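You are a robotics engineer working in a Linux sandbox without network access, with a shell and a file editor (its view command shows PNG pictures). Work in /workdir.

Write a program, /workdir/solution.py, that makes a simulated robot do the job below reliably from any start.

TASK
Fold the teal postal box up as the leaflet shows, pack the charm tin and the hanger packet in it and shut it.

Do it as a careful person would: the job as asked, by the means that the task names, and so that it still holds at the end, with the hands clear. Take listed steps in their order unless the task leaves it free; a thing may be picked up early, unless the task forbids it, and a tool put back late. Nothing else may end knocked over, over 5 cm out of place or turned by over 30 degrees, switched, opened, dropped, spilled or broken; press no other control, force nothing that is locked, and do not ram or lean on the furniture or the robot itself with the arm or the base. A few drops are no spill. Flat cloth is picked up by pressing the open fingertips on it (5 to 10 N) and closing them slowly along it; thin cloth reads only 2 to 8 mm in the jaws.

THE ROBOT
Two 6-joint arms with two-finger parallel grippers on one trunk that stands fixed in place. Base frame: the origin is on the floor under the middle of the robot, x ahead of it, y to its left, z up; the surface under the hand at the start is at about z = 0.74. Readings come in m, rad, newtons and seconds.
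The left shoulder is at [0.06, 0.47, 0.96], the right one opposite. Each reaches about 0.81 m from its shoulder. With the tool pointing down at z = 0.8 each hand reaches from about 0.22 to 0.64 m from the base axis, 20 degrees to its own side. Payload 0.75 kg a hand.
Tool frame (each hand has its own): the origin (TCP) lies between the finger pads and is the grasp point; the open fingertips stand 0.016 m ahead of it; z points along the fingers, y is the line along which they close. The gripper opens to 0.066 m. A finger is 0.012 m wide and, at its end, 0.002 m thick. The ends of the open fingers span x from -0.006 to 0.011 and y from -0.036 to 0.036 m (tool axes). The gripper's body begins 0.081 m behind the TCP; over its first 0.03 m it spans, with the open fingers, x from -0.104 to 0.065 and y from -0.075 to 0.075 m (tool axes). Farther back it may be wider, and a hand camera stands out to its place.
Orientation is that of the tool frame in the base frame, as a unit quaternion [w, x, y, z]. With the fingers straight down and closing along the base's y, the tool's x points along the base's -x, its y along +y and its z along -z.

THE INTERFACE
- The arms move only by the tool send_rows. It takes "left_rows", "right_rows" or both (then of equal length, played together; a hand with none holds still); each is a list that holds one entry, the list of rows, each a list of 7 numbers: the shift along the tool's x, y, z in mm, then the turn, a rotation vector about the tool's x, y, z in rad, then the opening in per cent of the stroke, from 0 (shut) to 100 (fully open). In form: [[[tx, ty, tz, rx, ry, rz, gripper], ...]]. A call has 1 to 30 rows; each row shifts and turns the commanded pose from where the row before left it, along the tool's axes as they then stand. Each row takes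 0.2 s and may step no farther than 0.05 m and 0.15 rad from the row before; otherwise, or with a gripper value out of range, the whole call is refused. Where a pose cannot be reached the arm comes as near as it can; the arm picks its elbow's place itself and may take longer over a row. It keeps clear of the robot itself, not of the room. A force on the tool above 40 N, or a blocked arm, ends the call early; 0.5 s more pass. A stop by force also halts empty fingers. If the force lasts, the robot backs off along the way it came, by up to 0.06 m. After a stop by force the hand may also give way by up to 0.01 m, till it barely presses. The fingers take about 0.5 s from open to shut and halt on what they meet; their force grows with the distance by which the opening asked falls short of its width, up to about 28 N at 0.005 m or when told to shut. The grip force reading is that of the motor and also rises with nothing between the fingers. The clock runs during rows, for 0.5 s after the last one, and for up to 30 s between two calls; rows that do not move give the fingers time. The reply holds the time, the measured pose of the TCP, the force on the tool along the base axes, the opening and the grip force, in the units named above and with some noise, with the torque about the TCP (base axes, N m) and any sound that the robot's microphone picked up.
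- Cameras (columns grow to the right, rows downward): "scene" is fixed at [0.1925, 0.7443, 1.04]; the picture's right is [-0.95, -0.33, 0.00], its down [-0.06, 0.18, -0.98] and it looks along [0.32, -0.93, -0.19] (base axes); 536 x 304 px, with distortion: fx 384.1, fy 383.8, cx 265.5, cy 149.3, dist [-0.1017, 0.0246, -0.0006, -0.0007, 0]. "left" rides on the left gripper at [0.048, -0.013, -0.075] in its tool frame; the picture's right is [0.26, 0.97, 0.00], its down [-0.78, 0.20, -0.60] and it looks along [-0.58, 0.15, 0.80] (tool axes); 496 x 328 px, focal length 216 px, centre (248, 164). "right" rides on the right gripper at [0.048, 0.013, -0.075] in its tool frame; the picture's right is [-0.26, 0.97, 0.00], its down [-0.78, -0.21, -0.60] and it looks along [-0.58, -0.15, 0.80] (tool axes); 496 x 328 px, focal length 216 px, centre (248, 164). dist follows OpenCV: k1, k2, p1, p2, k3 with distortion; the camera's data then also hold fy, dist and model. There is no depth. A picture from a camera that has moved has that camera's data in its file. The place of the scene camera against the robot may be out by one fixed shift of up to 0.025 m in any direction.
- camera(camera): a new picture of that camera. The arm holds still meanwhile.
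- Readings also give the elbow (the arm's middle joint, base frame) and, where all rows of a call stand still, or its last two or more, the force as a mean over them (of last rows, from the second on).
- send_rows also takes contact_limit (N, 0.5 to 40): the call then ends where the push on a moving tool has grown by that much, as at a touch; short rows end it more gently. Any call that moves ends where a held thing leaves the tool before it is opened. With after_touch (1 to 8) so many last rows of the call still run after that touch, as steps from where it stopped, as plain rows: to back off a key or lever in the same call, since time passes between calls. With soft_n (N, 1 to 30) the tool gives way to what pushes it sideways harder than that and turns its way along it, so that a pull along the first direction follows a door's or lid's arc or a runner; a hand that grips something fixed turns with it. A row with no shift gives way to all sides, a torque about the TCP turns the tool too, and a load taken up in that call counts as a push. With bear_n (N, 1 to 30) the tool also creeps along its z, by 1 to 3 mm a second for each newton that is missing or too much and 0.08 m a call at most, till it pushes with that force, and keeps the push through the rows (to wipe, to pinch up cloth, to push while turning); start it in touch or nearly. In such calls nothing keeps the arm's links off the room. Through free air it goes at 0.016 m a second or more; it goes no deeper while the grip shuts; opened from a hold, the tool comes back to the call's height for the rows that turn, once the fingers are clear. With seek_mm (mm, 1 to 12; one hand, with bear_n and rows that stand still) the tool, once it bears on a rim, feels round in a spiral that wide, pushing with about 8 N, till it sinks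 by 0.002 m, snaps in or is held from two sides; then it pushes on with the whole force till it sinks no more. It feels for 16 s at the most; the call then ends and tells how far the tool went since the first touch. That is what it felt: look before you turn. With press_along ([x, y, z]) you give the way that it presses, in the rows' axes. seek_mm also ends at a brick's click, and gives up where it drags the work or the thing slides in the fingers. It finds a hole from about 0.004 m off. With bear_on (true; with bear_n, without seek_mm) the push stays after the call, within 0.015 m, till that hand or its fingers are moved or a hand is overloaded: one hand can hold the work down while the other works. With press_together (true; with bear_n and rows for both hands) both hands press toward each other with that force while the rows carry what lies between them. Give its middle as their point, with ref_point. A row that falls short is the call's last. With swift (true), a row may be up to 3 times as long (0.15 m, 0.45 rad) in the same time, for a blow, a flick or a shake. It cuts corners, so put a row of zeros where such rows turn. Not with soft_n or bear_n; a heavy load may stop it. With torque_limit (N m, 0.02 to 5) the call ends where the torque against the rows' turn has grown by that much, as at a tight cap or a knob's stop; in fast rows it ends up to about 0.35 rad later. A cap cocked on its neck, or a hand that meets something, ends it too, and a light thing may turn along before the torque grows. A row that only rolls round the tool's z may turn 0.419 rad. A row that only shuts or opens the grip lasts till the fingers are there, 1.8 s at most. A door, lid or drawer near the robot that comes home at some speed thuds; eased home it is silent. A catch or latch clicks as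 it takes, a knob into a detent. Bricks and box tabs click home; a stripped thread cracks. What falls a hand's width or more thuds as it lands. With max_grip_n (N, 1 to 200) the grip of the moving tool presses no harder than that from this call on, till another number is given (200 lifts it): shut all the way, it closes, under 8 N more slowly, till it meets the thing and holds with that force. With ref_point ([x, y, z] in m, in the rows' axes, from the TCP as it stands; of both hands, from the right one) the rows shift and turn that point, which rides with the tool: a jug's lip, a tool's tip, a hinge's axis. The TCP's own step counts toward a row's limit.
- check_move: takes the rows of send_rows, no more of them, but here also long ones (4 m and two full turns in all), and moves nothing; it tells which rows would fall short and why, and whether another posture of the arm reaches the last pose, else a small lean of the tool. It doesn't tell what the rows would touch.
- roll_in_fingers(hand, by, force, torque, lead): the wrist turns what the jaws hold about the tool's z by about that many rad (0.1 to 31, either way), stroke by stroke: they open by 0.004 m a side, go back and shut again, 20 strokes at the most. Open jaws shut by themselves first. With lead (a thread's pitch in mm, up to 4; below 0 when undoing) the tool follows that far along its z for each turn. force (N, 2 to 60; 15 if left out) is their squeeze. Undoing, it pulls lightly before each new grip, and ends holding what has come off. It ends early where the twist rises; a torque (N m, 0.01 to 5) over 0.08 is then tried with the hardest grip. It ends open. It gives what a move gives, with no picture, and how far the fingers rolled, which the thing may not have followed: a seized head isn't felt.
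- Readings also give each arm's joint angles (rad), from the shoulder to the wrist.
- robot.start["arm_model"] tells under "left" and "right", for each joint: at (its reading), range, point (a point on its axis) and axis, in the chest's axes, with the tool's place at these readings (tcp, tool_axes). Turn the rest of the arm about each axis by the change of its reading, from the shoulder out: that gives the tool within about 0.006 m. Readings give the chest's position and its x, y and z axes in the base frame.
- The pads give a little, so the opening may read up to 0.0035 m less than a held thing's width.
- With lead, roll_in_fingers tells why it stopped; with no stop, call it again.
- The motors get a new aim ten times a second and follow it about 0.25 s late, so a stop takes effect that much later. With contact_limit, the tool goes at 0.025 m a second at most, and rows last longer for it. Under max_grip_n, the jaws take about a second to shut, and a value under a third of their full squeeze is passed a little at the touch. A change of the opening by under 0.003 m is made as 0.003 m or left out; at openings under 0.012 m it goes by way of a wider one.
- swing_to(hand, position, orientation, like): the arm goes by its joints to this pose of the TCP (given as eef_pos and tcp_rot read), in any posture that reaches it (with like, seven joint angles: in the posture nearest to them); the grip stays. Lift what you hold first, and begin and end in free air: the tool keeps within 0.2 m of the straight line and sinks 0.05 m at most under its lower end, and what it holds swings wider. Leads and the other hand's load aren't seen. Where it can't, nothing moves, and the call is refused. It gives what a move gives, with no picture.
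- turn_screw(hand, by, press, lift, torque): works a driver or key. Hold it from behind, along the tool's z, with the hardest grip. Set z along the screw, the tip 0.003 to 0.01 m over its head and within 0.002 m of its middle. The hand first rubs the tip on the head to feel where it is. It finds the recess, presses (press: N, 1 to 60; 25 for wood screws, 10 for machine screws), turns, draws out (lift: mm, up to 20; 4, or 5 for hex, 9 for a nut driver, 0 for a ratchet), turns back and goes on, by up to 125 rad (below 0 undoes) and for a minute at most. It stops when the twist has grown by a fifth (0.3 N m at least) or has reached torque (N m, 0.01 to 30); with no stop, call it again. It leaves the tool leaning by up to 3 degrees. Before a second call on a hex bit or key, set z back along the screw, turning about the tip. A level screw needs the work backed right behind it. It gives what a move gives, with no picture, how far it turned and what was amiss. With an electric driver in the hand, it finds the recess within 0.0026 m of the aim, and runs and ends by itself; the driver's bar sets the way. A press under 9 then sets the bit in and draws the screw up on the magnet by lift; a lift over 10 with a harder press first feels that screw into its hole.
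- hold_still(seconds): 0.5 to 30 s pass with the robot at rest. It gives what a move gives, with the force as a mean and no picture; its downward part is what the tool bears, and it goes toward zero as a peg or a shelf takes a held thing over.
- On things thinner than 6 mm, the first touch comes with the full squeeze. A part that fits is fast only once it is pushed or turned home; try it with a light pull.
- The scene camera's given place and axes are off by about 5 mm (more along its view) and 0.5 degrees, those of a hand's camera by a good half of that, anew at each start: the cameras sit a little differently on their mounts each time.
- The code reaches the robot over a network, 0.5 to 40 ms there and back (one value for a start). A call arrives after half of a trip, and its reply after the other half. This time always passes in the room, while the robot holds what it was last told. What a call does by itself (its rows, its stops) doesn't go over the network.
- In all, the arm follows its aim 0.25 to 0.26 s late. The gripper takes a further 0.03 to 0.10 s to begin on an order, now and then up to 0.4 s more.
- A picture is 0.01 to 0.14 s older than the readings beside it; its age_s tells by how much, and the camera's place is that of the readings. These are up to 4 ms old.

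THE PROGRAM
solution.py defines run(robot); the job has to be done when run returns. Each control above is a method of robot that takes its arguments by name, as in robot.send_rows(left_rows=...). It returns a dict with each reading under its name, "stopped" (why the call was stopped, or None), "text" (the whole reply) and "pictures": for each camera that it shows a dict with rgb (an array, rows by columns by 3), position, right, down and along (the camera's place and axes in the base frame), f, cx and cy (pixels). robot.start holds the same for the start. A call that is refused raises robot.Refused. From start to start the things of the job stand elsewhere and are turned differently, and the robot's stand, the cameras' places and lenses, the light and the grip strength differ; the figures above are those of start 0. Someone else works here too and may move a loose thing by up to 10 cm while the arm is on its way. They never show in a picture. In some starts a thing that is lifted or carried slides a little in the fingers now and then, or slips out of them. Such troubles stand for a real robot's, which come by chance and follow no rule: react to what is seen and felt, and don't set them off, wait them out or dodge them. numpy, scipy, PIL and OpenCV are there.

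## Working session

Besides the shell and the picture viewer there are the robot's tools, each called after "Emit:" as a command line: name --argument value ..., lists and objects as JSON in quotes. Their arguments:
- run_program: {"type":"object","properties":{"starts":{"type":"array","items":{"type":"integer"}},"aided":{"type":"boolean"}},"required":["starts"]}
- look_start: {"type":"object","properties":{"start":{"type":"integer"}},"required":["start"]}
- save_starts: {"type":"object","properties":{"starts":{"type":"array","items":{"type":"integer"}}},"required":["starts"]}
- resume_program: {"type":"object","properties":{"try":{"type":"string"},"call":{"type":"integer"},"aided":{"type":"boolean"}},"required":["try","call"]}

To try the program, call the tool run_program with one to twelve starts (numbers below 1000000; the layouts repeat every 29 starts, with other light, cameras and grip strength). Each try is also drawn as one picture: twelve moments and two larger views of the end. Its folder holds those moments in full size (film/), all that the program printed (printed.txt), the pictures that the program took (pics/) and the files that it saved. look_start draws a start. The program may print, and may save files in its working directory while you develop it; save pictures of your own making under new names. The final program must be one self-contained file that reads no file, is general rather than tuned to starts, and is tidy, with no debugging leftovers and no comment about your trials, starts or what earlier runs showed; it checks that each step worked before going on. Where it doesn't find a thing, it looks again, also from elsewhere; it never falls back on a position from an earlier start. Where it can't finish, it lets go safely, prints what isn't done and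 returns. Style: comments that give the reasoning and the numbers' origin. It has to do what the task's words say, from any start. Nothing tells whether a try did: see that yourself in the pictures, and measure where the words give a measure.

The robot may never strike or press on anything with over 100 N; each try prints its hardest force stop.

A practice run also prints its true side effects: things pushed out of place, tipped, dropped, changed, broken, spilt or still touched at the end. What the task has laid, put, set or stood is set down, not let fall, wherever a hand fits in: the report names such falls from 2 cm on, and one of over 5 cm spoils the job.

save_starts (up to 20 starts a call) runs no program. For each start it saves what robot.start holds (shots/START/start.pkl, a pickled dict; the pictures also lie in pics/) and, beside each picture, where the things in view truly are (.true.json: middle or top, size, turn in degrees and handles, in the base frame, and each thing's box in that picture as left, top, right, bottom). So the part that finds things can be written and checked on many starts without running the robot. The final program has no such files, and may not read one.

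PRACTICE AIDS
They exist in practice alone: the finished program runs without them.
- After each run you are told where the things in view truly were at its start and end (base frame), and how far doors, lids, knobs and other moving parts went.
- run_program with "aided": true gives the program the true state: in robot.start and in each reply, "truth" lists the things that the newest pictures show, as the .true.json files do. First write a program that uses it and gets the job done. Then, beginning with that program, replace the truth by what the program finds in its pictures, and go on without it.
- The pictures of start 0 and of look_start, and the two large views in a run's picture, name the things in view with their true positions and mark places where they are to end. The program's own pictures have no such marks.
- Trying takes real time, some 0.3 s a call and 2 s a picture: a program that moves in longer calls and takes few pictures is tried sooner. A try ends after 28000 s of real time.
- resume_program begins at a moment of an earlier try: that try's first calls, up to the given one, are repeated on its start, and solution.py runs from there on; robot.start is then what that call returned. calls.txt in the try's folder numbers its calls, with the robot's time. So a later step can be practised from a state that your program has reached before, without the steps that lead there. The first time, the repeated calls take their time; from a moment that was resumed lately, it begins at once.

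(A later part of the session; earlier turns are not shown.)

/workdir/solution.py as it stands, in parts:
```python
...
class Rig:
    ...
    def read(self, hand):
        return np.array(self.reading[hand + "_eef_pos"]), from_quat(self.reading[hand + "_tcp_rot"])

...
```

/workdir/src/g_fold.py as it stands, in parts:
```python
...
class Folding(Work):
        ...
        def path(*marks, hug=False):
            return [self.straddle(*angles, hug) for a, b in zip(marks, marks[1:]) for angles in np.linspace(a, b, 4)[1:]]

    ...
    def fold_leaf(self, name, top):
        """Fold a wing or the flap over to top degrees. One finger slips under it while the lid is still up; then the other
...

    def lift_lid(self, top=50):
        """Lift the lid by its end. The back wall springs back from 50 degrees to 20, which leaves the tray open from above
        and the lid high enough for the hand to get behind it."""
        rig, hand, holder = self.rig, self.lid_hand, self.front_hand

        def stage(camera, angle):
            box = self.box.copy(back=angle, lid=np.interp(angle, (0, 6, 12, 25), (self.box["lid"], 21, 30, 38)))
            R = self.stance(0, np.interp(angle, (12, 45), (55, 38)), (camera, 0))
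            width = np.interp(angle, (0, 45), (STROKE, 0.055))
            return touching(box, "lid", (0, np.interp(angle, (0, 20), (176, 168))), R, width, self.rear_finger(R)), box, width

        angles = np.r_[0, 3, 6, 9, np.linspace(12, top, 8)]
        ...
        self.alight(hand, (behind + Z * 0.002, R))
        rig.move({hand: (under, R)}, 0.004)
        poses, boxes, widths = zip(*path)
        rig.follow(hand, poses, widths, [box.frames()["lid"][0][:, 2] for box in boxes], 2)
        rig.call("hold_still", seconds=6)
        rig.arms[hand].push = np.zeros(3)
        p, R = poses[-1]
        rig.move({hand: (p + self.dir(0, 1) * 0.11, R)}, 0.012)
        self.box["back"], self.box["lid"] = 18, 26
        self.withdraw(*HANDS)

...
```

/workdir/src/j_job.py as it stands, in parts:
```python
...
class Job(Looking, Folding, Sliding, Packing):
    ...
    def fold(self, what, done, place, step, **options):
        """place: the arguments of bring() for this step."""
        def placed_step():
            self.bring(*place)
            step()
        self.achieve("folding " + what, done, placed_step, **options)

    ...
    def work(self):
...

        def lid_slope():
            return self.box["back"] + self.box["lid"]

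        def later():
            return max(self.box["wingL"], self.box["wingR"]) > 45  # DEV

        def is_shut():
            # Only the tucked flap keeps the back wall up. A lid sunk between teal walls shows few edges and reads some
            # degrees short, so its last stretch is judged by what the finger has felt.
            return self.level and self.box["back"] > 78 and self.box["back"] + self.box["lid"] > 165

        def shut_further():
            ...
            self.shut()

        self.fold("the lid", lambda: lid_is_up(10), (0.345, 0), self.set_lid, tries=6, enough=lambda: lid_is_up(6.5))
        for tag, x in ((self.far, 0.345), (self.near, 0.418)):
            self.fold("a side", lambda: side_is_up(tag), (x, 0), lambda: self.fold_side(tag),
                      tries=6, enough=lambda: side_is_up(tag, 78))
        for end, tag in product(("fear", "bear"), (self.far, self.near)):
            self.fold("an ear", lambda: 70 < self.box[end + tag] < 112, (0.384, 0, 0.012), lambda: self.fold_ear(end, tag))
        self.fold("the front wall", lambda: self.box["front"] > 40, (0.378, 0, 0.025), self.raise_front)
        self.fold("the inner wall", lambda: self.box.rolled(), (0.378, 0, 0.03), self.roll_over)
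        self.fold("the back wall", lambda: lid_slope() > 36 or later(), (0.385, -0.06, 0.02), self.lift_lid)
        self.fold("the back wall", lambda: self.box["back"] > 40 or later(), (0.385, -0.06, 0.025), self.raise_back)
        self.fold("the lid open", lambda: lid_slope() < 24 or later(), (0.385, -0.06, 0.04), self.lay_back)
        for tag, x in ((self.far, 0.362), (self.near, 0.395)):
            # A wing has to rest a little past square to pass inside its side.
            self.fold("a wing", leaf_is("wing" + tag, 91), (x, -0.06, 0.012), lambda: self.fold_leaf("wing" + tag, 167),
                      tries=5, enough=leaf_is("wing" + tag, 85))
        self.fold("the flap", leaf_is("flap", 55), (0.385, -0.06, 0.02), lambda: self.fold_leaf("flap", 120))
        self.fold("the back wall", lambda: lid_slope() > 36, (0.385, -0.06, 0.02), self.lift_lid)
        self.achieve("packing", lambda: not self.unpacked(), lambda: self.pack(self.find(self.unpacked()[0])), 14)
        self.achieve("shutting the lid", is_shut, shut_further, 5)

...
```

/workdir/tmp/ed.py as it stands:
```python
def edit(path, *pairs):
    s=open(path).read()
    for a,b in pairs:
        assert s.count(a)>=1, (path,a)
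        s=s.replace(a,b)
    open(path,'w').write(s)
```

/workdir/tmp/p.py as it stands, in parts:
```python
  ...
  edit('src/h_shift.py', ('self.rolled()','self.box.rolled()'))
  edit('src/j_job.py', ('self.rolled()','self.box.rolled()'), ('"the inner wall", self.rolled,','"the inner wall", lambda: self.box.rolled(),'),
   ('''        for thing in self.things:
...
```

```bash
cd /workdir && grep -n "RESTS" -A8 src/c_state.py | head -60; cat tmp/rs.sh; ls runs/116_start60 | head -40; sed -n 1,40p src/a_base.py; sed -n 265,312p src/g_fold.py
```

```text
29:RESTS = {"front": [dict(front=f, top=t, inner=i)
30-                   for f, t, i in ((50, 3, 1), (50, 57, 35), (50, 57, 60), (88, 95, 62), (89, 80, 99))],
31-         "back": [dict(back=b, lid=l) for b, l in ((0, 14), (10, 8), (17, 27), (47, 27), (35, 40), (52, 55), (87, 70), (87, 95))]}
32-
33-
34-def swing_to_fit(views, box, name):
35-    """Try one crease at all its angles, also with the next panel of its chain keeping its direction."""
36-    angles = np.arange(-60 if "ear" in name else 0, 130, 5.0)
37:    options = [box.copy(**rest) for rest in RESTS.get(name, [])] + [box.copy(**{name: angle}) for angle in angles]
38-    for child in ("top", "inner", "lid", "flap"):
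39-        if PANELS[child].parent == name:
40-            both = box[name] + box[child]
41-            options += [box.copy(**{name: angle, child: both - angle}) for angle in angles if -5 < both - angle < 125]
42-    options.sort(key=lambda option: -agreement(views, option, 2))
43-    options = [option.copy(**{name: option[name] + d}) for option in options[:3] for d in (-1.7, 0, 1.7)]
44-    return max([box] + options, key=lambda option: agreement(views, option) + 15 * len(views) * (option is box))
45-
--
81:    states = [before, expected] + [expected.copy(**rest) for rest in RESTS["back"] if before.rolled()]
82-    places = [before, search_blank(views, before)[1], search_blank(views, expected)[1]]
83-    boxes = []
84-    for state, place in product(states, places):
85-        box = state.copy()
86-        box.x[:6] = place.x[:6]
87-        boxes.append(shift_to_fit(views, box, (32, 16)))
88-    return max(boxes, key=lambda box: agreement(views, box, 2))
# usage: sh tmp/rs.sh LOUD STEPS RUN_startS CALL
printf 'def run(robot):\n    LOUD[0]=%s;STEPS[0]=%s;whole(robot,"%s/ck_%s.pkl")\n' $1 $2 $3 $4 > /workdir/tmp/e.py; sh /workdir/mk.sh tmp/e.py
calls.txt
ck_423.pkl
ck_461.pkl
ck_504.pkl
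ck_524.pkl
ck_537.pkl
ck_592.pkl
ck_605.pkl
ck_664.pkl
ck_689.pkl
ck_743.pkl
ck_781.pkl
ck_820.pkl
ck_858.pkl
ck_898.pkl
film
film.png
log.pkl
log.txt
looks.pkl
pics
printed.txt
solution.py
v0410.pkl
v0421.pkl
v0422.pkl
v0423.pkl
v0427.pkl
v0441.pkl
v0445.pkl
v0449.pkl
v0453.pkl
v0459.pkl
v0460.pkl
v0461.pkl
v0465.pkl
v0474.pkl
v0479.pkl
v0484.pkl
v0488.pkl
"""Fold the teal postal box up, pack the charm tin and the hanger packet in it and shut it.

The box is modelled as a chain of rigid panels and fitted to the pictures. The flat blank's known outline also serves to
calibrate the arms and the cameras. One arm works at the lid's end, the other at the front; the box is slid to wherever both
reach what the next fold needs. After every step the box is looked at, and a step that hasn't worked is done again.

Card springs back: a crease keeps about 0.59 of the greatest angle it was bent to. So sides, ears and wings are bent to some
155 degrees to stand at 90. The back wall can't be overbent against the sides and stands only with the lid tucked in, so the
lid's wings and flap are creased first, while the table backs the lid.

Lengths are in m and angles of the box in degrees; places on the box, given to at(), on() and touching(), are in mm.
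"""
from collections import namedtuple
from functools import lru_cache
from itertools import permutations, product

import cv2
import numpy as np
from numpy.lib.stride_tricks import sliding_window_view
from scipy import ndimage
from scipy.spatial import cKDTree
from scipy.spatial.transform import Rotation

X, Y, Z = np.eye(3)
HANDS = ("left", "right")
DOWN = np.diag([-1.0, 1.0, -1.0])  # the tool's axes with the fingers straight down, closing along y


# ---------------------------------------------------------------- geometry
def vec(*a):
    return np.array(a, float)


def unit(a):
    return np.asarray(a, float) / np.linalg.norm(a)


def wrap(angle):
    return (angle + np.pi) % (2 * np.pi) - np.pi

            for lean in (0, 4, 8, 11) if closed else (8,):
                pinch(lean, force * closed, grip)
            self.note("tabs%d" % rig.clicks, [hand])
            if rig.clicks >= 2:
                break
        pinch(0, 0, grip)  # the force comes off first, or the opening fingers would strike the floor
        pinch(0, 0, 200, 0.03 if rig.clicks else STROKE)
        self.box["front"], self.box["top"], self.box["inner"] = (89, 80, 99) if rig.clicks else (53, 55, 58)
        self.withdraw(*HANDS)

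    def set_lid(self):
        """Lift the lid once by the flap's end: its crease keeps some 10 degrees, so that fingers fit under it."""
        rig, hand, holder = self.rig, self.lid_hand, self.front_hand

        def arc_of(option):
            return Arc(self.box, "back", 0.167, X, 0.04, *option)

        def stages(option):
            return [(arc_of(option).pose(t, 0.17, 5 + t / 5), self.box.copy(back=t), 0.04) for t in (0, 32)]

        option = self.choose(product((0, 12, -12), (-1, 1)), lambda o: self.clearance(hand, stages(o), self.flat_panels()), 0.005)
        arc = arc_of(option)
        hold = self.plan_hold(holder, [(0, 10), (0, 25)], stages(option))
        self.approach({hand: arc.pose(0, 0.175, 5), holder: hold}, {hand: arc.width, holder: 0.0})
        self.hold(holder, hold, 20)
        self.touch_down(hand, arc, 5, 0.0)
        rig.arms[hand].push = -Z * 8 - arc.out * 10
        rig.move({hand: arc.pose(0, arc.edge, 5)}, 0.002)
        self.lift(hand, arc, arc.edge, (5, 12), 0.0, (0, 32), 12)
        rig.call("hold_still", seconds=3)
        rig.bear({hand: np.zeros(3), holder: -Z * 18})
        rig.move({hand: [arc.pose(32, arc.edge + 0.012, 5), arc.pose(16, arc.edge + 0.014, 5)]}, 0.012)
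        self.box["lid"] = 14
        self.withdraw(*HANDS)

    def rocked(self):
        """The box with its lid pressed flat on the table: the tray, light as it is, rocks up by the creases' set."""
        box = self.box.copy()
        box.x[3:5] = -box.dir(1, 0, 0)[:2] * np.radians(box["lid"] + box["back"])
        box.x[:3] += self.box.copy(lid=0, back=0).on("lid", 0, 93.1) - box.on("lid", 0, 93.1)
        return box

    def fold_leaf(self, name, top):
        """Fold a wing or the flap over to top degrees. One finger slips under it while the lid is still up; then the other
        hand presses the lid flat. The jaws close on the way, so that the upper finger keeps clear of that hand."""
        rig, hand, holder = self.rig, self.lid_hand, self.front_hand
        u = np.sign(PANELS[name].outward[0])
        flat = self.rocked()
```

```bash
cd /workdir && cat src/z_dev.py; cat tmp/dry.py; cat tmp/cov2.py; cat fin.sh mk.sh
```

```text
import pickle, time
_print = print
def print(*a):
    _print(*a)
    if 'runs' in os.getcwd(): log('!!', *a)
LOUD = [1]; STEPS = [999]
def draw(view, box, scale=2, name=None, gamma=0.8, crop=None):
    im = cv2.resize((255 * (view.rgb[..., ::-1] / 255.) ** gamma).astype('u1'), None, fx=scale, fy=scale, interpolation=cv2.INTER_CUBIC)
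    if box is not None:
        fr = box.frames()
        Rs = np.array([f[0] for f in fr.values()])[EDGE_PANEL]; ts = np.array([f[1] for f in fr.values()])[EDGE_PANEL]
        P = ts + np.einsum("nij,nj->ni", Rs, EDGE_POINT)
        vis = cast(fr, view.t, P - view.t)[0] < 1 + 0.006 / np.linalg.norm(P - view.t, axis=1)
        vis &= (P - view.t) @ view.R[:, 2] > 0.01
        for q in view.project(P[vis]): cv2.circle(im, tuple(np.clip((q + .5) * scale, -1e4, 1e4).astype(int)), 1, (0, 0, 255), -1)
    if name: cv2.imwrite(name, im)
    return im
TRUTH_NAMES = {'right side': 'sideR', 'left side': 'sideL', 'right front ear': 'fearR', 'left front ear': 'fearL', 'right back ear': 'bearR', 'left back ear': 'bearL',
  'front wall': 'front', 'wall top': 'top', 'inner wall': 'inner', 'back wall': 'back', 'lid': 'lid', 'lid flap': 'flap', 'right lid wing': 'wingR', 'left lid wing': 'wingL'}
def truth_box(truth, old=None):
    T = {t['name']: t for t in truth or []}
    b = T.get('teal postal box')
    box = old.copy() if old is not None else Box(0, 0, 0)
    if b:
        box.x[:2] = b['centre'][:2]; box.x[5] = np.radians(b['yaw']); box.tilt = b.get('tilt'); box.z = b['centre'][2]
    box.seen = []
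    for k, n in TRUTH_NAMES.items():
        if 'teal postal box ' + k in T: box[n] = T['teal postal box ' + k]['now']; box.seen.append(n)
    return box
import os, copy, sys
np.set_printoptions(precision=1, suppress=True, linewidth=200)
Box.__str__ = lambda self: "(%.4f %.4f %.1f) " % (self.x[0], self.x[1], np.degrees(self.x[5])) + " ".join("%s=%.0f" % (n, self[n]) for n in HINGES if abs(self[n]) > 1.5)
class DevRig(Rig):
    """counts calls, keeps truth, saves checkpoints for resume_program"""
    def __init__(self, robot):
        self.n = 0; self.truth = robot.start.get('truth'); self.views = []; self.tb = None; self.things = {}
        Rig.__init__(self, robot)
    def call(self, name, **args):
        self.n += 1
        r = Rig.call(self, name, **args)
        self.truth = r.get('truth', self.truth)
        if self.truth: self.tb = truth_box(self.truth, self.tb); self.things.update({t['name']: t for t in self.truth if 'box' not in t['name']})
        if name != 'camera':
            with open('log.pkl', 'ab') as f:
                pickle.dump((self.n, {k: v for k, v in r.items() if k not in ('pictures', 'truth')}, plain(self.arms)), f)
            ex = [l for l in r['text'].split('\n') if not l.startswith(('left_', 'right_', 'chest', 'time_s')) and 'joints allow' not in l and 'stops so far' not in l]
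            if ex or r['stopped']: log('  #%d' % self.n, [e[:150] for e in ex])
        return r
    def look(self, camera):
        r = self.call("camera", camera=camera)
        rd = {k: v for k, v in self.reading.items() if k not in ('pictures', 'truth')}
        pickle.dump((camera, r['pictures'][camera], rd, self.eyes.x.copy(), None if self.tb is None else self.tb.x), open('v%04d.pkl' % self.n, 'wb'))
        v = View(camera, r['pictures'][camera], self.reading); v.n = self.n
        return v
    def followed(self, hand):
        k = self.k = getattr(self, 'k', -1) + 1
        if (k % 3 == 2 and LOUD[0] > 1) or LOUD[0] > 2: self.look(hand); A = rz(self.tb.x[5]); log('     k%d #%d e%s push%s w%.0f/%.0f' % (k, self.n, self.error(hand) @ A * 1e3, (self.arms[hand].push @ A).round(), self.width(hand) * 1e3, self.arms[hand].width * 1e3), delta(self))
    def checkpoint(self, tag, **extra):
        d = {k: v for k, v in self.__dict__.items() if k not in ('robot', 'reading', 'views')}
        pickle.dump((plain(d), plain(extra)), open('ck_%s.pkl' % tag, 'wb'))
    def restore(self, path):
        d, extra = pickle.load(open('/workdir/runs/' + path, 'rb'))
        self.__dict__.update(unplain(d))
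        for a in self.arms.values():
            for k, v in Arm(a.hand, 0).__dict__.items(): a.__dict__.setdefault(k, v)
        return unplain(extra)
def plain(o):
    if isinstance(o, dict): return {k: plain(v) for k, v in o.items()}
    if isinstance(o, (list, tuple)): return type(o)(plain(v) for v in o)
    if type(o).__name__ in globals() and hasattr(o, '__dict__') and not isinstance(o, type): return {'__cls__': type(o).__name__, 'd': plain(o.__dict__)}
    return o
def unplain(o):
    if isinstance(o, dict):
        if '__cls__' in o:
            x = object.__new__(globals()[o['__cls__']]); x.__dict__.update(unplain(o['d'])); return x
        return {k: unplain(v) for k, v in o.items()}
    if isinstance(o, (list, tuple)): return type(o)(unplain(v) for v in o)
    return o
class DevJob(Job):
    def note(self, tag, hands=HANDS):
        if not LOUD[0]: return
        g = self.rig
        if LOUD[0] > 1: g.look(hands[0])
        out = '%-7s#%d' % (tag, g.n)
        for h in hands:
            A = rz(self.box.x[5]) * [self.flip, 1, 1]
            out += ' %s %s e%s F%s' % ('F' if h == self.front_hand else 'L', self.local(tip_of(g.pose(h))), g.error(h) @ A * 1e3, ((g.arms[h].pushing - np.linalg.solve(g.give(h), g.error(h))) @ A).round().astype(int))
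        log(out, delta(g) if LOUD[0] > 1 else '')
    def chosen(self, score, option):
        log('  chose', option, '%.3f' % score)
    def surveyed(self, views):
        log('surveyed', self.box, '%.2f' % self.box.match, '| true', self.rig.tb, [int(v.edges[1].sum() * 10 // max(1, len(v.edges[1]))) for v in views])
        log('  site', [(round(float(a), 2), round(np.degrees(np.arctan2(n[1], n[0]))), round(float(d), 3)) for a, n, d in self.site.edges + [self.site.leaflet]])
    def searched(self, thing, score, place, turn):
        t = self.rig.things.get(thing.name)
        if sys._getframe(2).f_code.co_name == 'inspect':
            old = self.__dict__.setdefault('told', {}).get(thing.name)
            if score < 0.6 or old is not None and np.linalg.norm(old - place) < 0.005: return
        self.__dict__.setdefault('told', {})[thing.name] = place
        log('  %s #%d %.2f' % (thing.name, self.rig.n, score), place[:2] * 1e3, '%.0f' % np.degrees(turn), '' if t is None else 'err %s %.0f z%.3f' % ((place[:2] - t['centre'][:2]) * 1e3, t['yaw'] % 180, t['centre'][2]))
    def look_round(self, again=False):
        vs = Job.look_round(self, again)
        with open('looks.pkl', 'ab') as f: pickle.dump(([v.n for v in vs], self.box.x.copy(), None if self.rig.tb is None else self.rig.tb.x.copy()), f)
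        if again: log('  second look', self.box, '%.2f' % self.box.match)
        return vs
    def glanced(self, moved, gain):
        if gain > 500: log('  glance #%d' % self.rig.n, (moved.x - self.box.x)[:2] * 1e3, int(gain))
    def inspect(self):
        Job.inspect(self)
        t, b = self.rig.tb, self.box
        if t is not None:
            log('  inspect #%d' % self.rig.n, delta(self.rig), '| m%.2f' % b.match, (b.x[:2] - t.x[:2]) * 1e3, '%.1f' % np.degrees(wrap(b.x[5] - t.x[5])), ' '.join('%s~%.0f' % (n, b[n]) for n in HINGES if abs(b[n] - t[n]) > 4.5))
        else:
            tb, self.rig.tb = self.rig.tb, b; log('  inspect #%d' % self.rig.n, delta(self.rig), '| m%.2f' % b.match); self.rig.tb = tb
        self.save('%d' % self.rig.n)
    def achieve(self, what, done, step, *a, **k):
        def loud():
            log('==', what, '#%d' % self.rig.n); STEPS[0] -= 1
            if STEPS[0] < 0: raise Unfinished('dev limit')
            step()
        Job.achieve(self, what, done, loud, *a, **k)
    def save(self, tag):
        self.rig.checkpoint(tag, **{k: v for k, v in self.__dict__.items() if k != 'rig'})
def log(*a):
    with open('log.txt', 'a') as f: f.write(' '.join(str(x) for x in a).replace('np.float64', '') + '\n')
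def whole(robot, path=None):
    if path: g, j = resume(robot, path)
    else: g = DevRig(robot); j = DevJob(g)
    try:
        if not path: j.survey(); j.settle_on_a_place(); log('middle', j.middle, 'flip', j.flip); j.save('%d' % g.n)
        j.work(); print('DONE')
    except Unfinished as u: print('UNFINISHED', u)
def resume(robot, path):
    g = DevRig(robot); j = DevJob(g); j.__dict__.update(g.restore(path))
    if j.seen is None: j.seen = j.box.copy()
    return g, j
def delta(g):
    """what changed in the truth since it was last printed"""
    b = g.tb
    if b is None: return ''
    old = getattr(g, 'said', Box(0, 0, 0)); out = ''
    if np.abs(b.x[:2] - old.x[:2]).max() > 0.0015 or abs(np.sin(b.x[5] - old.x[5])) > 0.02: out = '(%.3f %.3f %.0f) ' % (*b.x[:2], np.degrees(b.x[5])); old.x[:6] = b.x[:6]
    for n in HINGES:
        if abs(b[n] - old[n]) > 1.2: out += '%s=%.0f ' % (n, b[n]); old[n] = b[n]
    g.said = old
    return out + ('tilt%s' % b.tilt if getattr(b, 'tilt', 0) else '')
import sys; sys.path.insert(0,'/workdir/tmp')
from pc import *
class Halt(Exception): pass
for ck in sys.argv[1:]:
  for name,state in (('lift_lid',{}),('raise_back',dict(back=18,lid=26)),('lay_back',dict(back=50,lid=30))):
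    for dx,dy in ((0,0),(0.02,0.03),(-0.02,-0.03)):
        j=load(ck); j.things=[]; j.box=j.placed(0.385+dx,-0.06+dy).copy(**state); out=[]
        j.chosen=lambda s,o: out.append('%s %.3f'%(o,s))
        def halt(*a,**k): raise Halt
        j.approach=halt
        try: getattr(j,name)()
        except Halt: pass
        except Setback as e: out.append('FAIL')
        print(name,j.middle,dx,dy,out)
import sys; sys.path.insert(0,'/workdir/tmp')
from pc import *
from multiprocessing import Pool
CK=['110_start40/ck_691.pkl','110_start43/ck_788.pkl']
def case(seed):
    r=np.random.default_rng(seed); j=load(CK[seed%2])
    j.things=things_to_pack(); j.box["back"],j.box["lid"]=float(sys.argv[2]),float(sys.argv[3])
    j.middle=r.choice([0,0,0,0.04,-0.04]); j.box.x[:2]=0.385+r.uniform(-0.02,0.02), j.middle+0.06+r.uniform(-0.02,0.02); j.box.x[5]=np.pi+r.uniform(-0.07,0.07)
    for t in j.things: t.place=None
    for t in j.things:
        while True:
            p=vec(r.uniform(0.23,0.56),r.uniform(-0.44,0.44),TABLE); turn=0 if t.round else r.uniform(0,np.pi)
            if j.site.inside(p)>t.radius+0.01 and j.in_the_way(t.outline(p,turn),[j.box]).max()<0 and all(o.place is None or np.linalg.norm(o.place-p)>0.095 for o in j.things): break
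        t.place,t.turn=p,turn
    out='%3d m%.2f box%s '%(seed,j.middle,(j.box.x[:2]*1e3).round())+' '.join(str(j.local(t.place)[:2].round()) for t in j.things); t0=time.time(); ok=True; worst=1
    def carry(thing,plan):
        hand,span,poses,goal,turn=plan; carry.said+=" LONG"*(span>thing.width); thing.place,thing.turn=goal,thing.turn+turn; j.carried=None
        carry.said+=' | %s %s %s %.3f'%(thing.name[0],hand[0],j.local(goal)[:2].round(),j.last[0]); carry.worst=min(carry.worst,j.last[0])
    carry.said='';carry.worst=1; j.carry=carry
    for _ in range(6):
        if not j.unpacked(): break
        try: j.pack(j.unpacked()[0])
        except Setback: ok=False; carry.said+=' | FAIL %s %.3f'%(j.unpacked()[0].name,j.last[0]); break
    return ok and not j.unpacked(),carry.worst,out+carry.said+' %.0fs'%(time.time()-t0)
if __name__=='__main__':
    with Pool(2) as p: res=p.map(case,range(int(sys.argv[1])),1)
    for ok,w,s in res:
        if not ok or w<0 or s.count('|')>2 or 'LONG' in s: print(s)
    print('ok',sum(r[0] for r in res),'neg',sum(r[1]<0 for r in res),'staged',sum(r[2].count('|')>2 for r in res),'of',len(res))
# the final build: no dev overlay, no hooks
cd /workdir; cat src/[a-y]_*.py | grep -vE '^\s+self\.(note|chosen|followed|surveyed|searched|glanced)\(' > ${1:-solution.py}
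cd /workdir; cat src/[a-y]_*.py src/z_dev.py "$@" > solution.py; python3 -c "import ast;ast.parse(open('solution.py').read())"
```

```bash
cd /workdir && python3 - <<'E'
import sys; sys.path.insert(0,'tmp')
from ed import edit
edit('src/g_fold.py',
('''    def lift_lid(self, top=50):
        """Lift the lid by its end. The back wall springs back from 50 degrees to 20, which leaves the tray open from above
        and the lid high enough for the hand to get behind it."""
''','''    def lift_lid(self, top, rest):
        """Lift the lid by its end till the back wall is at top degrees. Back wall and lid spring back to the angles in rest,
        together some 43 degrees: that leaves the tray open from above, and the lid high enough for a hand to get behind it."""
'''),
('''        self.box["back"], self.box["lid"] = 18, 26
''','''        self.box["back"], self.box["lid"] = rest
'''))
edit('src/j_job.py',
('''        self.fold("the back wall", lambda: lid_slope() > 36 or later(), (0.385, -0.06, 0.02), self.lift_lid)
''','''        self.fold("the back wall", lambda: lid_slope() > 36 or later(), (0.385, -0.06, 0.02), lambda: self.lift_lid(50, (18, 26)))
'''),
('''        self.fold("the back wall", lambda: lid_slope() > 36, (0.385, -0.06, 0.02), self.lift_lid)
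''','''        self.fold("the lid up", lambda: lid_slope() > 36, (0.385, -0.06, 0.02), lambda: self.lift_lid(60, (27, 16)),
                  tries=3, enough=lambda: lid_slope() > 28)
'''))
edit('src/c_state.py',
('''         "back": [dict(back=b, lid=l) for b, l in ((0, 14), (10, 8), (17, 27), (47, 27), (35, 40), (52, 55), (87, 70), (87, 95))]}
''','''         "back": [dict(back=b, lid=l)
                  for b, l in ((0, 14), (10, 8), (17, 27), (27, 16), (47, 27), (35, 40), (52, 55), (87, 70), (87, 95))]}
'''))
E
sh tmp/rs.sh 2 70 116_start60 743; echo ok
```

```text
ok
```

Emit:
resume_program --try "116_start60" --call 743 --aided true

```text
start 60: the program ran to its end; ended at 1535 s after 302 calls; force stops 0; side effects: none; picture: runs/117_start60/film.png
truly, at the start (base frame, m): teal postal box middle [0.399, 0.024, 0.741], turned -123.0 degrees; charm tin middle [0.493, 0.212, 0.748], turned -138.0 degrees; teal postal box inside top [0.4, 0.023, 0.743], turned -123.0 degrees; hanger packet middle [0.531, -0.323, 0.748], turned 20.0 degrees; teal postal box right lid wing middle [0.472, -0.128, 0.741], turned to 0.0 degrees (shut 90.0, open 0.0); teal postal box right back ear middle [0.407, -0.097, 0.741], turned to 0.0 degrees (shut 90.0, open 0.0); teal postal box right side middle [0.346, -0.057, 0.741], turned to 0.0 degrees (shut 90.0, open 0.0); teal postal box wall top middle [0.318, 0.077, 0.741], turned to -0.0 degrees (shut 90.0, open 0.0); teal postal box inner wall middle [0.299, 0.089, 0.741], turned to 0.0 degrees (shut 90.0, open 0.0); teal postal box front wall middle [0.337, 0.064, 0.741], turned to -0.0 degrees (shut 90.0, open 0.0); teal postal box left front ear middle [0.389, 0.145, 0.741], turned to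 -0.0 degrees (shut 90.0, open 0.0); teal postal box lid middle [0.518, -0.055, 0.741], turned to -0.0 degrees (shut 90.0, open 0.0); teal postal box back wall middle [0.46, -0.017, 0.741], turned to -0.0 degrees (shut 90.0, open 0.0); teal postal box lid flap middle [0.571, -0.09, 0.741], turned to 0.0 degrees (shut 90.0, open 0.0); teal postal box left side middle [0.451, 0.104, 0.741], turned to 0.0 degrees (shut 90.0, open 0.0); teal postal box right front ear middle [0.283, -0.015, 0.741], turned to -0.0 degrees (shut 90.0, open 0.0)
truly, at the end (base frame, m): teal postal box inside top [0.377, 0.07, 0.743], turned 180.0 degrees; teal postal box wall top middle [0.377, 0.123, 0.781], turned to 85.8 degrees (shut 90.0, open 0.0); teal postal box front wall middle [0.377, 0.126, 0.761], turned to 89.2 degrees (shut 90.0, open 0.0); teal postal box back wall middle [0.377, 0.016, 0.761], turned to 87.0 degrees (shut 90.0, open 0.0); teal postal box inner wall middle [0.377, 0.119, 0.762], turned to 93.1 degrees (shut 90.0, open 0.0); teal postal box lid flap middle [0.377, 0.114, 0.761], turned to 84.1 degrees (shut 90.0, open 0.0); teal postal box lid middle [0.377, 0.065, 0.778], turned to 95.3 degrees (shut 90.0, open 0.0); teal postal box right side middle [0.3, 0.072, 0.761], turned to 90.9 degrees (shut 90.0, open 0.0); teal postal box left side middle [0.453, 0.071, 0.761], turned to 90.5 degrees (shut 90.0, open 0.0); box leaflet middle [0.791, 0.046, 0.873], turned -92.0 degrees
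truly, parts that move: teal postal box right lid wing turns from 90 (shut) to 0 (open) degrees: 0 at the start, 0 to 168.3 on the way, 99.6 at the end; teal postal box right back ear turns from 90 (shut) to 0 (open) degrees: 0 at the start, 0 to 90.1 on the way, 89.3 at the end; teal postal box right side turns from 90 (shut) to 0 (open) degrees: 0 at the start, 0 to 90.9 on the way, 90.9 at the end; teal postal box wall top turns from 90 (shut) to 0 (open) degrees: -0 at the start, -0 to 85.8 on the way, 85.8 at the end; teal postal box inner wall turns from 90 (shut) to 0 (open) degrees: 0 at the start, 0 to 101.8 on the way, 93.1 at the end; teal postal box front wall turns from 90 (shut) to 0 (open) degrees: -0 at the start, -0 to 90.7 on the way, 89.2 at the end; teal postal box left front ear turns from 90 (shut) to 0 (open) degrees: -0 at the start, -0 to -0 on the way, -0 at the end; teal postal box lid turns from 90 (shut) to 0 (open) degrees: -0 at the start, -0 to 95.6 on the way, 95.3 at the end
folding the lid up: a panel doesn't give way
packing: the hanger packet has been moved
DONE
```

```bash
cd /workdir && cat runs/117_start60/log.txt | cut -c1-220
```

```text
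== folding the lid up #743
  chose -1 0.019
  chose ((0, -5), 25, 0, 180) 0.002
     k113 #760 e[ 2.3  0.1 -2.8] push[ 0. -0.  1.] w66/65 (0.394 0.070 177) back=10 
     k116 #764 e[ 1.7 -1.2 -1.6] push[ 0. -1.  1.] w63/63 back=22 lid=12 
     k119 #768 e[ 1.9 -0.1 -2. ] push[ 0. -2.  1.] w57/58 back=43 lid=19 
     k122 #772 e[ 0.8  1.  -2. ] push[ 0. -2. -0.] w54/55 back=58 lid=26 
  inspect #781 (0.391 0.074 178) back=21 lid=13  | m0.79 [-0.6  0.6] 0.0 wingL~107
== folding the lid up #781
  chose -1 0.027
  chose ((0, -5), 25, 0, 180) 0.002
!! folding the lid up: a panel doesn't give way
  inspect #805 (0.391 0.099 -177) back=16 lid=15  | m0.82 [-0.   0.2] 0.4 wingL~106
== folding the lid up #805
== sliding the box into reach #805
== moving the charm tin aside #805
  chose (Way(hand='left', span=0.05, lean=0, heading=0, turn=0, goal=0), ()) 0.032
  charm tin #808 0.90 [498.5 240. ] 0 err [-1.5  1. ] 43 z0.748
at     #813 F [ 113.5 -135.1    4.2] e[-2.1 -0.9 -0.8] F[ 2  1 -1] 
got 48.6#815 F [ 113.7 -135.3    2.8] e[-1.8 -1.1 -2.2] F[1 0 2] 
put    #821 F [ 125.5 -153.3    3.7] e[-2.7  0.2 -0.3] F[ 3  1 -2] 
  charm tin #825 0.91 [508.5 260. ] 0 err [-1.5  1. ] 42 z0.748
  inspect #830  | m0.76 [-0.4  0.6] 0.4 wingL~107
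  chose (('front', (0, -76, 3.3)), 0, 'left', -1) 0.023
  inspect #845 (0.382 0.059 179)  | m0.80 [0.4 0.2] 0.8 wingL~107
  chose -1 0.028
  chose ((0, -5), 25, 0, 180) 0.002
     k125 #862 e[-0.5 -0.5  0.5] push[ 0. -0.  2.] w66/66 (0.381 0.062 179) back=9 lid=11 
     k128 #866 e[-0.   0.2 -0.4] push[ 0. -0.  1.] w66/64 back=17 
     k131 #870 e[ 1.9  0.8 -1.3] push[ 0. -1.  1.] w60/60 back=36 lid=19 
     k134 #874 e[ 1.9  0.6 -2. ] push[ 0. -2.  0.] w54/55 back=52 lid=25 
  inspect #884 (0.378 0.067 179) back=21 lid=15  | m0.80 [ 0.1 -0.1] 0.6 wingL~106
== packing #884
  chose (Way(hand='right', span=0.036, lean=-12, heading=(24.000000000000004), turn=(5.9999999999999964), goal=0), (array([ 0.3, -0.3,  0.7]), array([0.3, 0.1, 0.7]))) 0.003
  hanger packet #887 0.81 [ 534. -321.] 21 err [3. 2.] 20 z0.748
!! packing: the hanger packet has been moved
  inspect #893  | m0.82 [-0.1  0.2] 0.5 wingL~106
== packing #893
  chose (Way(hand='right', span=0.036, lean=-12, heading=(21.0), turn=(9.0), goal=0), (array([ 0.3, -0.3,  0.7]), array([0.3, 0.1, 0.7]))) 0.003
  hanger packet #896 0.82 [ 534.  -322.5] 21 err [3.  0.5] 20 z0.748
at     #902 L [157.9 388.4   2.9] e[-1.5  0.1 -2.1] F[0 0 2] 
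got 35.2#904 L [158.3 388.2   2.9] e[-1.1 -0.1 -2.1] F[-1  1  3] 
put    #912 L [-32.9   4.7   5.5] e[-1.9  3.2 -1.3] F[ 3 -6 -3] 
  hanger packet #916 0.94 [345.4  64.4] 30 err [0.4 1.4] 29 z0.751
  inspect #921  | m0.81 [0.1 0.3] 0.5 wingL~106
== packing #921
  chose (Way(hand='left', span=0.05, lean=0, heading=240, turn=-30, goal=0), (array([0.3, 0. , 0.7]), array([0.3, 0.1, 0.7]))) 0.002
  charm tin #924 0.95 [508.5 260. ] 0 err [-1.5  1. ] 42 z0.748
at     #929 F [ 123.5 -194.     2.5] e[-5.2 -0.2 -2.5] F[ 5  2 -1] 
got 48.8#931 F [ 124.9 -193.2    2.7] e[-3.8  0.6 -2.3] F[2 0 1] 
put    #939 F [29.2 -1.1  6.3] e[-1.8 -2.6 -0.5] F[ 3  4 -3] 
  hanger packet #943 0.77 [344.1  63. ] 30 err [-0.9 -1. ] 29 z0.751
  charm tin #943 0.84 [409.1  71.5] 0 err [-0.9  2.5] 13 z0.751
  inspect #948  | m0.79 [ 0.1 -0.5] 0.8 wingR~104 wingL~106
== shutting the lid #948
  chose -1 0.003
  chose (45, -1) 0.015
nest   #960 F [  0.6 -53.7  39. ] e[0.6 1.8 3. ] F[  1   5 -22] L [ -1.2 211.   49.7] e[-1.2  0.1 -0.4] F[ 1 -1  0] top=81 inner=98 
     k137 #963 e[ 0.6 -1.9 -0.4] push[ 0. -1.  2.] w0/0 
     k140 #967 e[-0.1  0.4  0.2] push[ 0. -2.  1.] w0/0 back=39 lid=19 
     k143 #971 e[ 0.5  0.6 -2.2] push[ 0. -3.  0.] w0/0 back=53 
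     k146 #975 e[ 2.3  0.9 -3.3] push[ 0. -4. -1.] w0/0 back=73 
     k149 #979 e[-0.4  4.1 -4.7] push[ 0. -2. -2.] w0/0 back=91 
root   #980 F [  0.4 -53.3  38.8] e[0.4 2.2 2.8] F[  1   4 -21] L [ 0.3 52.9 45.3] e[ 0.3  4.1 -4.7] F[ 0 -5 -1] 
     k152 #987 e[ 1.8 -0.3 -2.5] push[ 0. -2.  0.] w0/0 top=84 inner=95 back=57 lid=16 
     k155 #991 e[ 1.1 -0.1 -2.9] push[ 0. -2. -0.] w0/0 back=68 lid=20 
     k158 #995 e[ 3.3  1.3 -3.8] push[ 0. -1. -0.] w0/0 front=91 back=78 lid=24 
     k161 #999 e[-2.5  3.8 -3.6] push[ 0. -1. -0.] w0/0 back=89 lid=27 
     k164 #1003 e[-3.   2.6 -4.4] push[ 0. -0. -0.] w0/0 back=91 lid=44 
half   #1006 F [  0.2 -53.2  38.5] e[0.2 2.3 2.5] F[  0   4 -20] L [ 3.2 -2.7 81.1] e[ 3.2  3.6 -3.3] F[-1  0  2] lid=54 
over   #1010 F [ -0.6 -77.6  54. ] e[-0.6 -0.4 -1. ] F[0 0 1] L [ 2.9 -3.1 81. ] e[ 2.9  3.2 -3.4] F[-1  0  2] front=89 top=85 inner=94 
tuck   #1012 F [ -2.2 -65.2  45.9] e[-2.2  0.2 -1.3] F[1 1 1] L [ 2.9 -3.3 81. ] e[ 2.9  3.  -3.4] F[-1  0  2] flap=75 
tuck   #1014 F [ -1.9 -51.5  38.9] e[-1.9  1.  -0.6] F[1 3 1] L [ 3.6 -4.  81.8] e[ 3.6  2.3 -2.6] F[-2  0  3] (0.378 0.069 179) flap=110 
tuck   #1016 F [ -2.8 -51.2  21.5] e[-2.8 -0.9  0.1] F[ 4  6 -5] L [ 2.4 -9.8 71.3] e[ 2.5  2.6 -3.3] F[-1 -1  1] lid=64 flap=107 
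tuck   #1018 F [ -3.4 -52.8  19.7] e[-3.4 -2.  -0.8] F[ 4  5 -4] L [  2.5 -13.6  68.2] e[2.5 1.9 0.5] F[ 0 -3 -5] (0.377 0.071 180) lid=66 flap=104 
     k167 #1020 e[-2.5  2.3  1.5] push[-0. -1. -4.] w0/0 lid=68 flap=105 
in     #1023 F [ -3.5 -52.9  19.7] e[-3.5 -2.1 -0.9] F[ 4  5 -5] L [  2.  -15.8  56.5] e[ 2.   2.8 -1.5] F[ 1 -3 -5] lid=76 flap=115 
out    #1026 F [ -4.1 -56.8  21.4] e[-4.1 -2.5 -3.8] F[2 2 1] L [  1.6 -15.3  53. ] e[ 1.6  3.3 -5. ] F[-1  1 -1] back=88 lid=82 flap=112 
out    #1028 F [ -2.4 -63.4  26.9] e[-2.4 -4.  -3.2] F[2 4 0] L [  1.5 -15.1  52.1] e[ 1.5  3.5 -5.9] F[-1  1  0] flap=101 
out    #1030 F [ -4.2 -66.3  35.6] e[-4.2 -0.7 -0.4] F[ 4  4 -4] L [  1.5 -14.7  51.2] e[ 1.5  3.8 -6.9] F[-2  2  1] back=87 lid=85 flap=92 
off    #1032 F [ -3.  -95.8  66. ] e[-3.  -1.3 -0. ] F[ 4  4 -5] L [  1.5 -14.6  50.9] e[ 1.5  3.9 -7.2] F[-2  2  1] 
     k170 #1034 e[  0.1   6.2 -10.4] push[-0. -1. -6.] w0/0 lid=95 flap=85 
down   #1037 F [ -3.4 -96.5  66.1] e[-3.4 -1.9  0.1] F[ 5  5 -6] L [  0.8 -18.3  38.2] e[ 0.9  2.4 -3.6] F[0 0 2] back=88 
  inspect #1045 back=87  | m0.86 [-0.1  0.7] 0.1 top~80 inner~99 wingR~104 wingL~106
!! DONE
```

```bash
cd /workdir && grep -n "back wall\|lid_is_up" tmp/src_114/j_job.py; grep -n "raise_back\|lay_back\|lift_lid\|creased first\|before the back" src/*.py; cat src/i_look.py | sed -n 1,140p
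```

```text
78:        def lid_is_up(least):
85:            # Only the tucked flap keeps the back wall up. A lid sunk between teal walls shows few edges and reads some
96:        self.fold("the lid", lambda: lid_is_up(10), (0.345, 0), self.set_lid, tries=6, enough=lambda: lid_is_up(6.5))
109:        self.fold("the back wall", lambda: self.box["back"] > 15, (0.385, -0.06, 0.02), self.raise_back)
src/a_base.py:9:lid's wings and flap are creased first, while the table backs the lid.
src/g_fold.py:359:    def lift_lid(self, top, rest):
src/g_fold.py:449:    def raise_back(self):
src/g_fold.py:459:    def lay_back(self):
src/j_job.py:110:        self.fold("the back wall", lambda: lid_slope() > 36 or later(), (0.385, -0.06, 0.02), lambda: self.lift_lid(50, (18, 26)))
src/j_job.py:111:        self.fold("the back wall", lambda: self.box["back"] > 40 or later(), (0.385, -0.06, 0.025), self.raise_back)
src/j_job.py:112:        self.fold("the lid open", lambda: lid_slope() < 24 or later(), (0.385, -0.06, 0.04), self.lay_back)
src/j_job.py:118:        self.fold("the lid up", lambda: lid_slope() > 36, (0.385, -0.06, 0.02), lambda: self.lift_lid(60, (27, 16)),


# ---------------------------------------------------------------- looking
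class Looking(Work):
    def views(self, cameras):
        views = [self.rig.look(camera) for camera in cameras]
        for view in views:
            self.rig.eyes.mask(view)
        return views

    def overview(self):
        """Pictures of the whole table from over the leaflet's top."""
        views = []
        for tilt, width in ((-20, STROKE), (-5, 0.03), (10, STROKE), (25, STROKE)):
            poses = {h: (vec(0.30, -SIGN[h] * 0.17, 1.06), rot(Y, -tilt) @ DOWN) for h in HANDS}
            self.rig.travel(poses, dict.fromkeys(HANDS, width))
            views += self.views(HANDS)
        return views + self.views(["scene"])

    def look_pose(self, hand, target, toward, distance, heading=0.0, between_fingers=False):
        """The camera this far from target. It sees it on its axis, or 12 degrees off the fingers' line, over their tips."""
        t, axes = self.rig.eyes.mount(hand)
        R = frame(-toward, y=rot(Z, heading) @ Y) @ (frame(axes[:, 2], y=Y).T if between_fingers else rot(Y, 12))
        return target + unit(toward) * distance - R @ t, R

    def close_views(self, hand):
        """Eight pictures of the blank from low down in unlike postures, which tell the joints' offsets apart."""
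        rig, random, side, views = self.rig, np.random.default_rng(0), -SIGN[hand], []
        rig.travel({self.other(hand): (vec(0.28, -side * 0.3, 1.06), DOWN)})
        for _ in range(400):
            target = self.box.at(0, 42, 0) + vec(*random.uniform(-0.06, 0.06, 2), 0)
            toward = vec(random.uniform(-0.7, 0.4), side * random.uniform(-0.1, 0.9), 1)
            pose = self.look_pose(hand, target, toward, random.uniform(0.17, 0.28), -side * random.uniform(-20, 130))
            if len(views) < 8 and joint_margin(hand, pose) > 0.2 and all(
                    self.room(hand, step, STROKE) > 0.012 and step[0][2] > TABLE + 0.075 for step in rig.route(hand, pose)[::-1]):
                rig.travel({hand: pose}, {hand: STROKE})
                views += self.views([hand])
        return views

    def survey(self):
        """Find the blank, the table and the things, and calibrate arms and cameras on the blank's known outline."""
        eyes = self.rig.eyes
        views = self.overview()
        for hand in HANDS:
            eyes.fit_mount(hand, [view for view in views if view.camera == hand])
        for _ in range(3):
            for view in views:
                eyes.mask(view)
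            self.box = eyes.fit(views, search_blank(views)[1], spread(0.02, 5), (25, 18, 12, 8), (0.004, 0.02), True)
            self.box = eyes.fit(views, self.box, spread(0.02, 5), learn=True)
            if self.box.match > 0.7:
                self.site = Site(views[:-1], self.box)  # to the scene camera, the robot's stand may hide an edge
                close = self.close_views("left") + self.close_views("right")
                self.box = eyes.fit(views + close, self.box, spread(0.02, 5), (18, 12, 8, 5, 3, 2, 2), learn=True)
                self.surveyed(views + close)
                if self.box.match > 0.8:
                    self.site, self.seen = Site(views[:-1], self.box), self.box.copy()
                    for thing in self.things:
                        self.search(thing, views[:-1])
                    return
            eyes.x = eyes.mean.copy()
            views = self.overview()
        raise Unfinished("finding the blank")

    def likeliest(self, thing, views, near, half):
        """Score, place and turn of what looks most like the thing. A clear outline scores 0.7 to 0.95."""
        def allowed(points):
            # Like things lie on the tables to either side; toward the robot there's nothing to mistake.
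            return self.site.inside(points, near=False) > -0.01

        floor = TABLE + (CARD if near is not None and self.packed(thing) else 0)
        return search_thing(thing, views, (0.42, 0) if near is None else near, half, allowed, floor)

    def search(self, thing, views, near=None, half=(0.24, 0.5), least=0.6):
        """Look for the thing on the whole table or near a place."""
        score, place, turn = self.likeliest(thing, views, near, half)
        if score > least:
            thing.place, thing.turn = place, turn
        self.searched(thing, score, place, turn)
        return score > least

    def find(self, thing):
        """Make sure that the thing's place is known."""
        if thing.place is None and not self.search(thing, self.overview()[:-1], least=0.5):
            raise Setback("the %s isn't to be seen" % thing.name)
        return thing

    def spot(self, thing, hand):
        """The thing's place as the hand over it sees it."""
        views = self.views([hand])
        for other in self.things:
            beside = other is not thing and self.packed(other) and self.packed(thing)
            if beside and not self.search(other, views, other.place, 0.03, 0.5):
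                other.place = None
        if not self.search(thing, views, thing.place, 0.03, 0.5):
            thing.place = None
            raise Setback("the %s isn't where it was" % thing.name)

    def look_round(self, again=False):
        """Pictures of the box: along it from both ends, or, at a second look, across it from the robot's side."""
        corners, poses = self.box.corners(), {}
        target = (corners.min(0) + corners.max(0)) / 2
        for h in HANDS:
            side = -SIGN[h]
            options = [self.look_pose(h, target, vec(-0.45 - back, side * 0.55, 1), 0.34) if again else
                       self.look_pose(h, target, vec(-0.05 - 0.2 * side - back, side * 0.8, 1), 0.31, -side * 90, True)
                       for back in (0, -0.1, 0.1, -0.2, 0.2, -0.3, 0.3, 0.45, 0.6)]
            poses[h] = max(options, key=lambda pose: min(self.room(h, pose, STROKE), 0.015))
        self.rig.travel(poses, dict.fromkeys(HANDS, STROKE))
        return self.views(HANDS if again else HANDS + ("scene",))

    def inspect(self):
        """See how the box stands now, and whether the things are still where they were."""
        eyes, seen, expected = self.rig.eyes, self.seen, self.box
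        views = self.look_round()
        self.box = read_box(eyes, views, seen, expected)
        # A right fit bears out three quarters of the edges or more. A poor fit or a surprise calls for more pictures.
        surprise = np.abs(self.box.x - expected.x)
        if self.box.match < 0.75 or surprise[6:].max() > 0.3 or surprise[:2].max() > 0.05:
            views += self.look_round(True)
            self.box = read_box(eyes, views, seen, self.box)
        if self.box.match < 0.65:
            found = find_box(views, seen, expected)
            self.box = max(self.box, read_box(eyes, views, found, found), key=lambda box: box.match)
        if self.box.match < 0.5:
            self.box = expected
            raise Setback("the box isn't to be made out")
        for thing in self.things:
            if self.packed(thing, seen):
                thing.place, thing.turn = self.box.at(*seen.local(thing.place)), thing.turn + self.box.x[5] - seen.x[5]
            elif thing.place is not None:
                # Seen from 25 degrees over the table, the packet's side looks just like its top. So only steeper views
                # count, and a new place has to be clearly better than the old one.
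                steep = [view for view in views if view.camera != "scene" and unit(view.t - thing.place)[2] > 0.5]
                if steep:
                    unmoved = self.likeliest(thing, steep, thing.place, 0.008)[0]
                    self.search(thing, steep, thing.place, 0.11, max(0.7, unmoved + 0.2))
        self.seen = self.box.copy()

    def glance(self, hand):
```

```bash
cd /workdir && python3 - <<'E'
import sys; sys.path.insert(0,'tmp')
from ed import edit
edit('src/g_fold.py',
('''        together some 43 degrees: that leaves the tray open from above, and the lid high enough for a hand to get behind it."""
''','''        which leaves the tray open from above, and the lid high enough for a hand to get behind it."""
'''))
edit('src/a_base.py',
('''155 degrees to stand at 90. The back wall can't be overbent against the sides and stands only with the lid tucked in, so the
lid's wings and flap are creased first, while the table backs the lid.
''','''155 degrees to stand at 90. The back wall can't be overbent against the sides and stands only with the lid tucked in. So once
it has been folded up, the lid is laid back on the table, which backs it while its wings and flap are folded.
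'''))
edit('src/j_job.py',
('''        def lid_is_up(least):
            return self.box["lid"] + self.box["back"] > least or self.box["side" + self.far] > 25

        def leaf_is(name, least):
            return lambda: self.box[name] > least

        def lid_slope():
            return self.box["back"] + self.box["lid"]

        def later():
            return max(self.box["wingL"], self.box["wingR"]) > 45  # DEV

''','''        def lid_slope():
            return self.box["back"] + self.box["lid"]

        def lid_is_up(least):
            return lid_slope() > least or self.box["side" + self.far] > 25

        def keeps(name, least):
            return lambda: self.box[name] > least

'''),
('''            return self.level and self.box["back"] > 78 and self.box["back"] + self.box["lid"] > 165
''','''            return self.level and self.box["back"] > 78 and lid_slope() > 165
'''),
('''        self.fold("the front wall", lambda: self.box["front"] > 40, (0.378, 0, 0.025), self.raise_front)
''','''        self.fold("the front wall", keeps("front", 40), (0.378, 0, 0.025), self.raise_front)
'''),
('''        self.fold("the back wall", lambda: lid_slope() > 36 or later(), (0.385, -0.06, 0.02), lambda: self.lift_lid(50, (18, 26)))
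        self.fold("the back wall", lambda: self.box["back"] > 40 or later(), (0.385, -0.06, 0.025), self.raise_back)
        self.fold("the lid open", lambda: lid_slope() < 24 or later(), (0.385, -0.06, 0.04), self.lay_back)
''','''        self.fold("the lid up", lambda: lid_slope() > 30, (0.385, -0.06, 0.02), lambda: self.lift_lid(50, (18, 26)))
        self.fold("the back wall", keeps("back", 38), (0.385, -0.06, 0.025), self.raise_back, enough=keeps("back", 30))
        self.fold("the lid back", lambda: lid_slope() < 25, (0.385, -0.06, 0.04), self.lay_back, enough=lambda: lid_slope() < 32)
'''),
('''            self.fold("a wing", leaf_is("wing" + tag, 91), (x, -0.06, 0.012), lambda: self.fold_leaf("wing" + tag, 167),
                      tries=5, enough=leaf_is("wing" + tag, 85))
        self.fold("the flap", leaf_is("flap", 55), (0.385, -0.06, 0.02), lambda: self.fold_leaf("flap", 120))
        self.fold("the lid up", lambda: lid_slope() > 36, (0.385, -0.06, 0.02), lambda: self.lift_lid(60, (27, 16)),
                  tries=3, enough=lambda: lid_slope() > 28)
''','''            self.fold("a wing", keeps("wing" + tag, 91), (x, -0.06, 0.012), lambda: self.fold_leaf("wing" + tag, 167),
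                      tries=5, enough=keeps("wing" + tag, 85))
        self.fold("the flap", keeps("flap", 55), (0.385, -0.06, 0.02), lambda: self.fold_leaf("flap", 120))
        # Creases that have been bent to and fro keep less, so this time the lid is lifted higher.
        self.fold("the lid up", lambda: lid_slope() > 27, (0.385, -0.06, 0.02), lambda: self.lift_lid(60, (21, 14)))
'''))
edit('src/c_state.py',('(27, 16), ','(21, 14), '))
E
sh fin.sh; python3 -c "import ast;ast.parse(open('solution.py').read())"; awk 'length>130' solution.py; grep -n "DEV\|later" solution.py; python3 -m pyflakes solution.py 2>&1 | head; wc solution.py; cat src/e_room.py | sed -n 1,200p
```

```text
1329:    def approach(self, poses, widths, later=()):
1330:        """From the arm's own side to just over these poses; a hand with none gets out of the way of the later ones."""
1332:        waiting = {h: self.aside(h, poses[h]) if h in poses else self.idle(h, later) for h in HANDS}
python3.13: No module named pyflakes
  2490  16652 129612 solution.py


# ---------------------------------------------------------------- room to move
# The joints' ranges from arm_model, less a margin; the wrist's bend is also kept off its singular straight posture.
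LIMITS = np.array([[-3.05, -1.82, 0.035, -3.05, 0.2, -3.05], [3.05, 1.22, 3.1, 3.05, 2.2, 3.05]])
STAND = 0.165, 0.835  # the robot keeps its hands out of what lies nearer than this x and lower than this z


def hand_points(pose, width):
    return pose[0] + np.vstack([BODY_SKIN, finger_skin(width)]) @ pose[1].T


def gap_to_box(points, box, skip=()):
    gaps = [1.0]
    for name, (R, t) in box.frames().items():
        if name in skip:
            continue
        panel, q = PANELS[name], (points - t) @ R
        aside = (q @ panel.normals.T - (panel.normals * panel.corners).sum(1)).max(1)
        gaps.append(np.hypot(np.maximum(aside, 0), q[:, 2]).min() - CARD / 2)
    return min(gaps)


def gap_to_stand(points):
    return np.maximum(points[:, 0] - STAND[0], points[:, 2] - STAND[1]).min()


def joint_margin(hand, pose):
    """Least distance of a joint from its end in rad; a nearly stretched arm counts as one at its end."""
    q, reach = ik(hand, *pose)
    return min((q - LIMITS[0]).min(), (LIMITS[1] - q).min(), (UPPER + FORE - reach) * 10)


def drawn_in(hand, p, R):
    """The pose, moved toward the shoulder by as much as keeps the arm from being stretched."""
    return p + unit((SHOULDER[hand] - p) * [1, 1, 0]) * max(0, ik(hand, p, R)[1] - (UPPER + FORE - 0.007)), R


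def gap_between(points, others):
    return cKDTree(others).query(points)[0].min()


def touching(box, name, point, R, width, sides):
    """The tool pose in which these fingers touch the panel's outer face, their tip over point (u, v)."""
    panel, (A, t) = PANELS[name], box.frames()[name]
    p = tip_pose(box.on(name, *point), R, width, sides[0] if len(sides) == 1 else 0)[0]
    q = (p + finger_skin(width, sides, 0.0015) @ R.T - t) @ A
    over = (q @ panel.normals.T <= (panel.normals * panel.corners).sum(1)).all(1)
    return p - A[:, 2] * (q[over, 2].max() + CARD / 2), R
```

```bash
cd /workdir && cp solution.py tmp/final_118.py && rm -rf tmp/src_118 && cp -r src tmp/src_118
```

```text
(no output)
```

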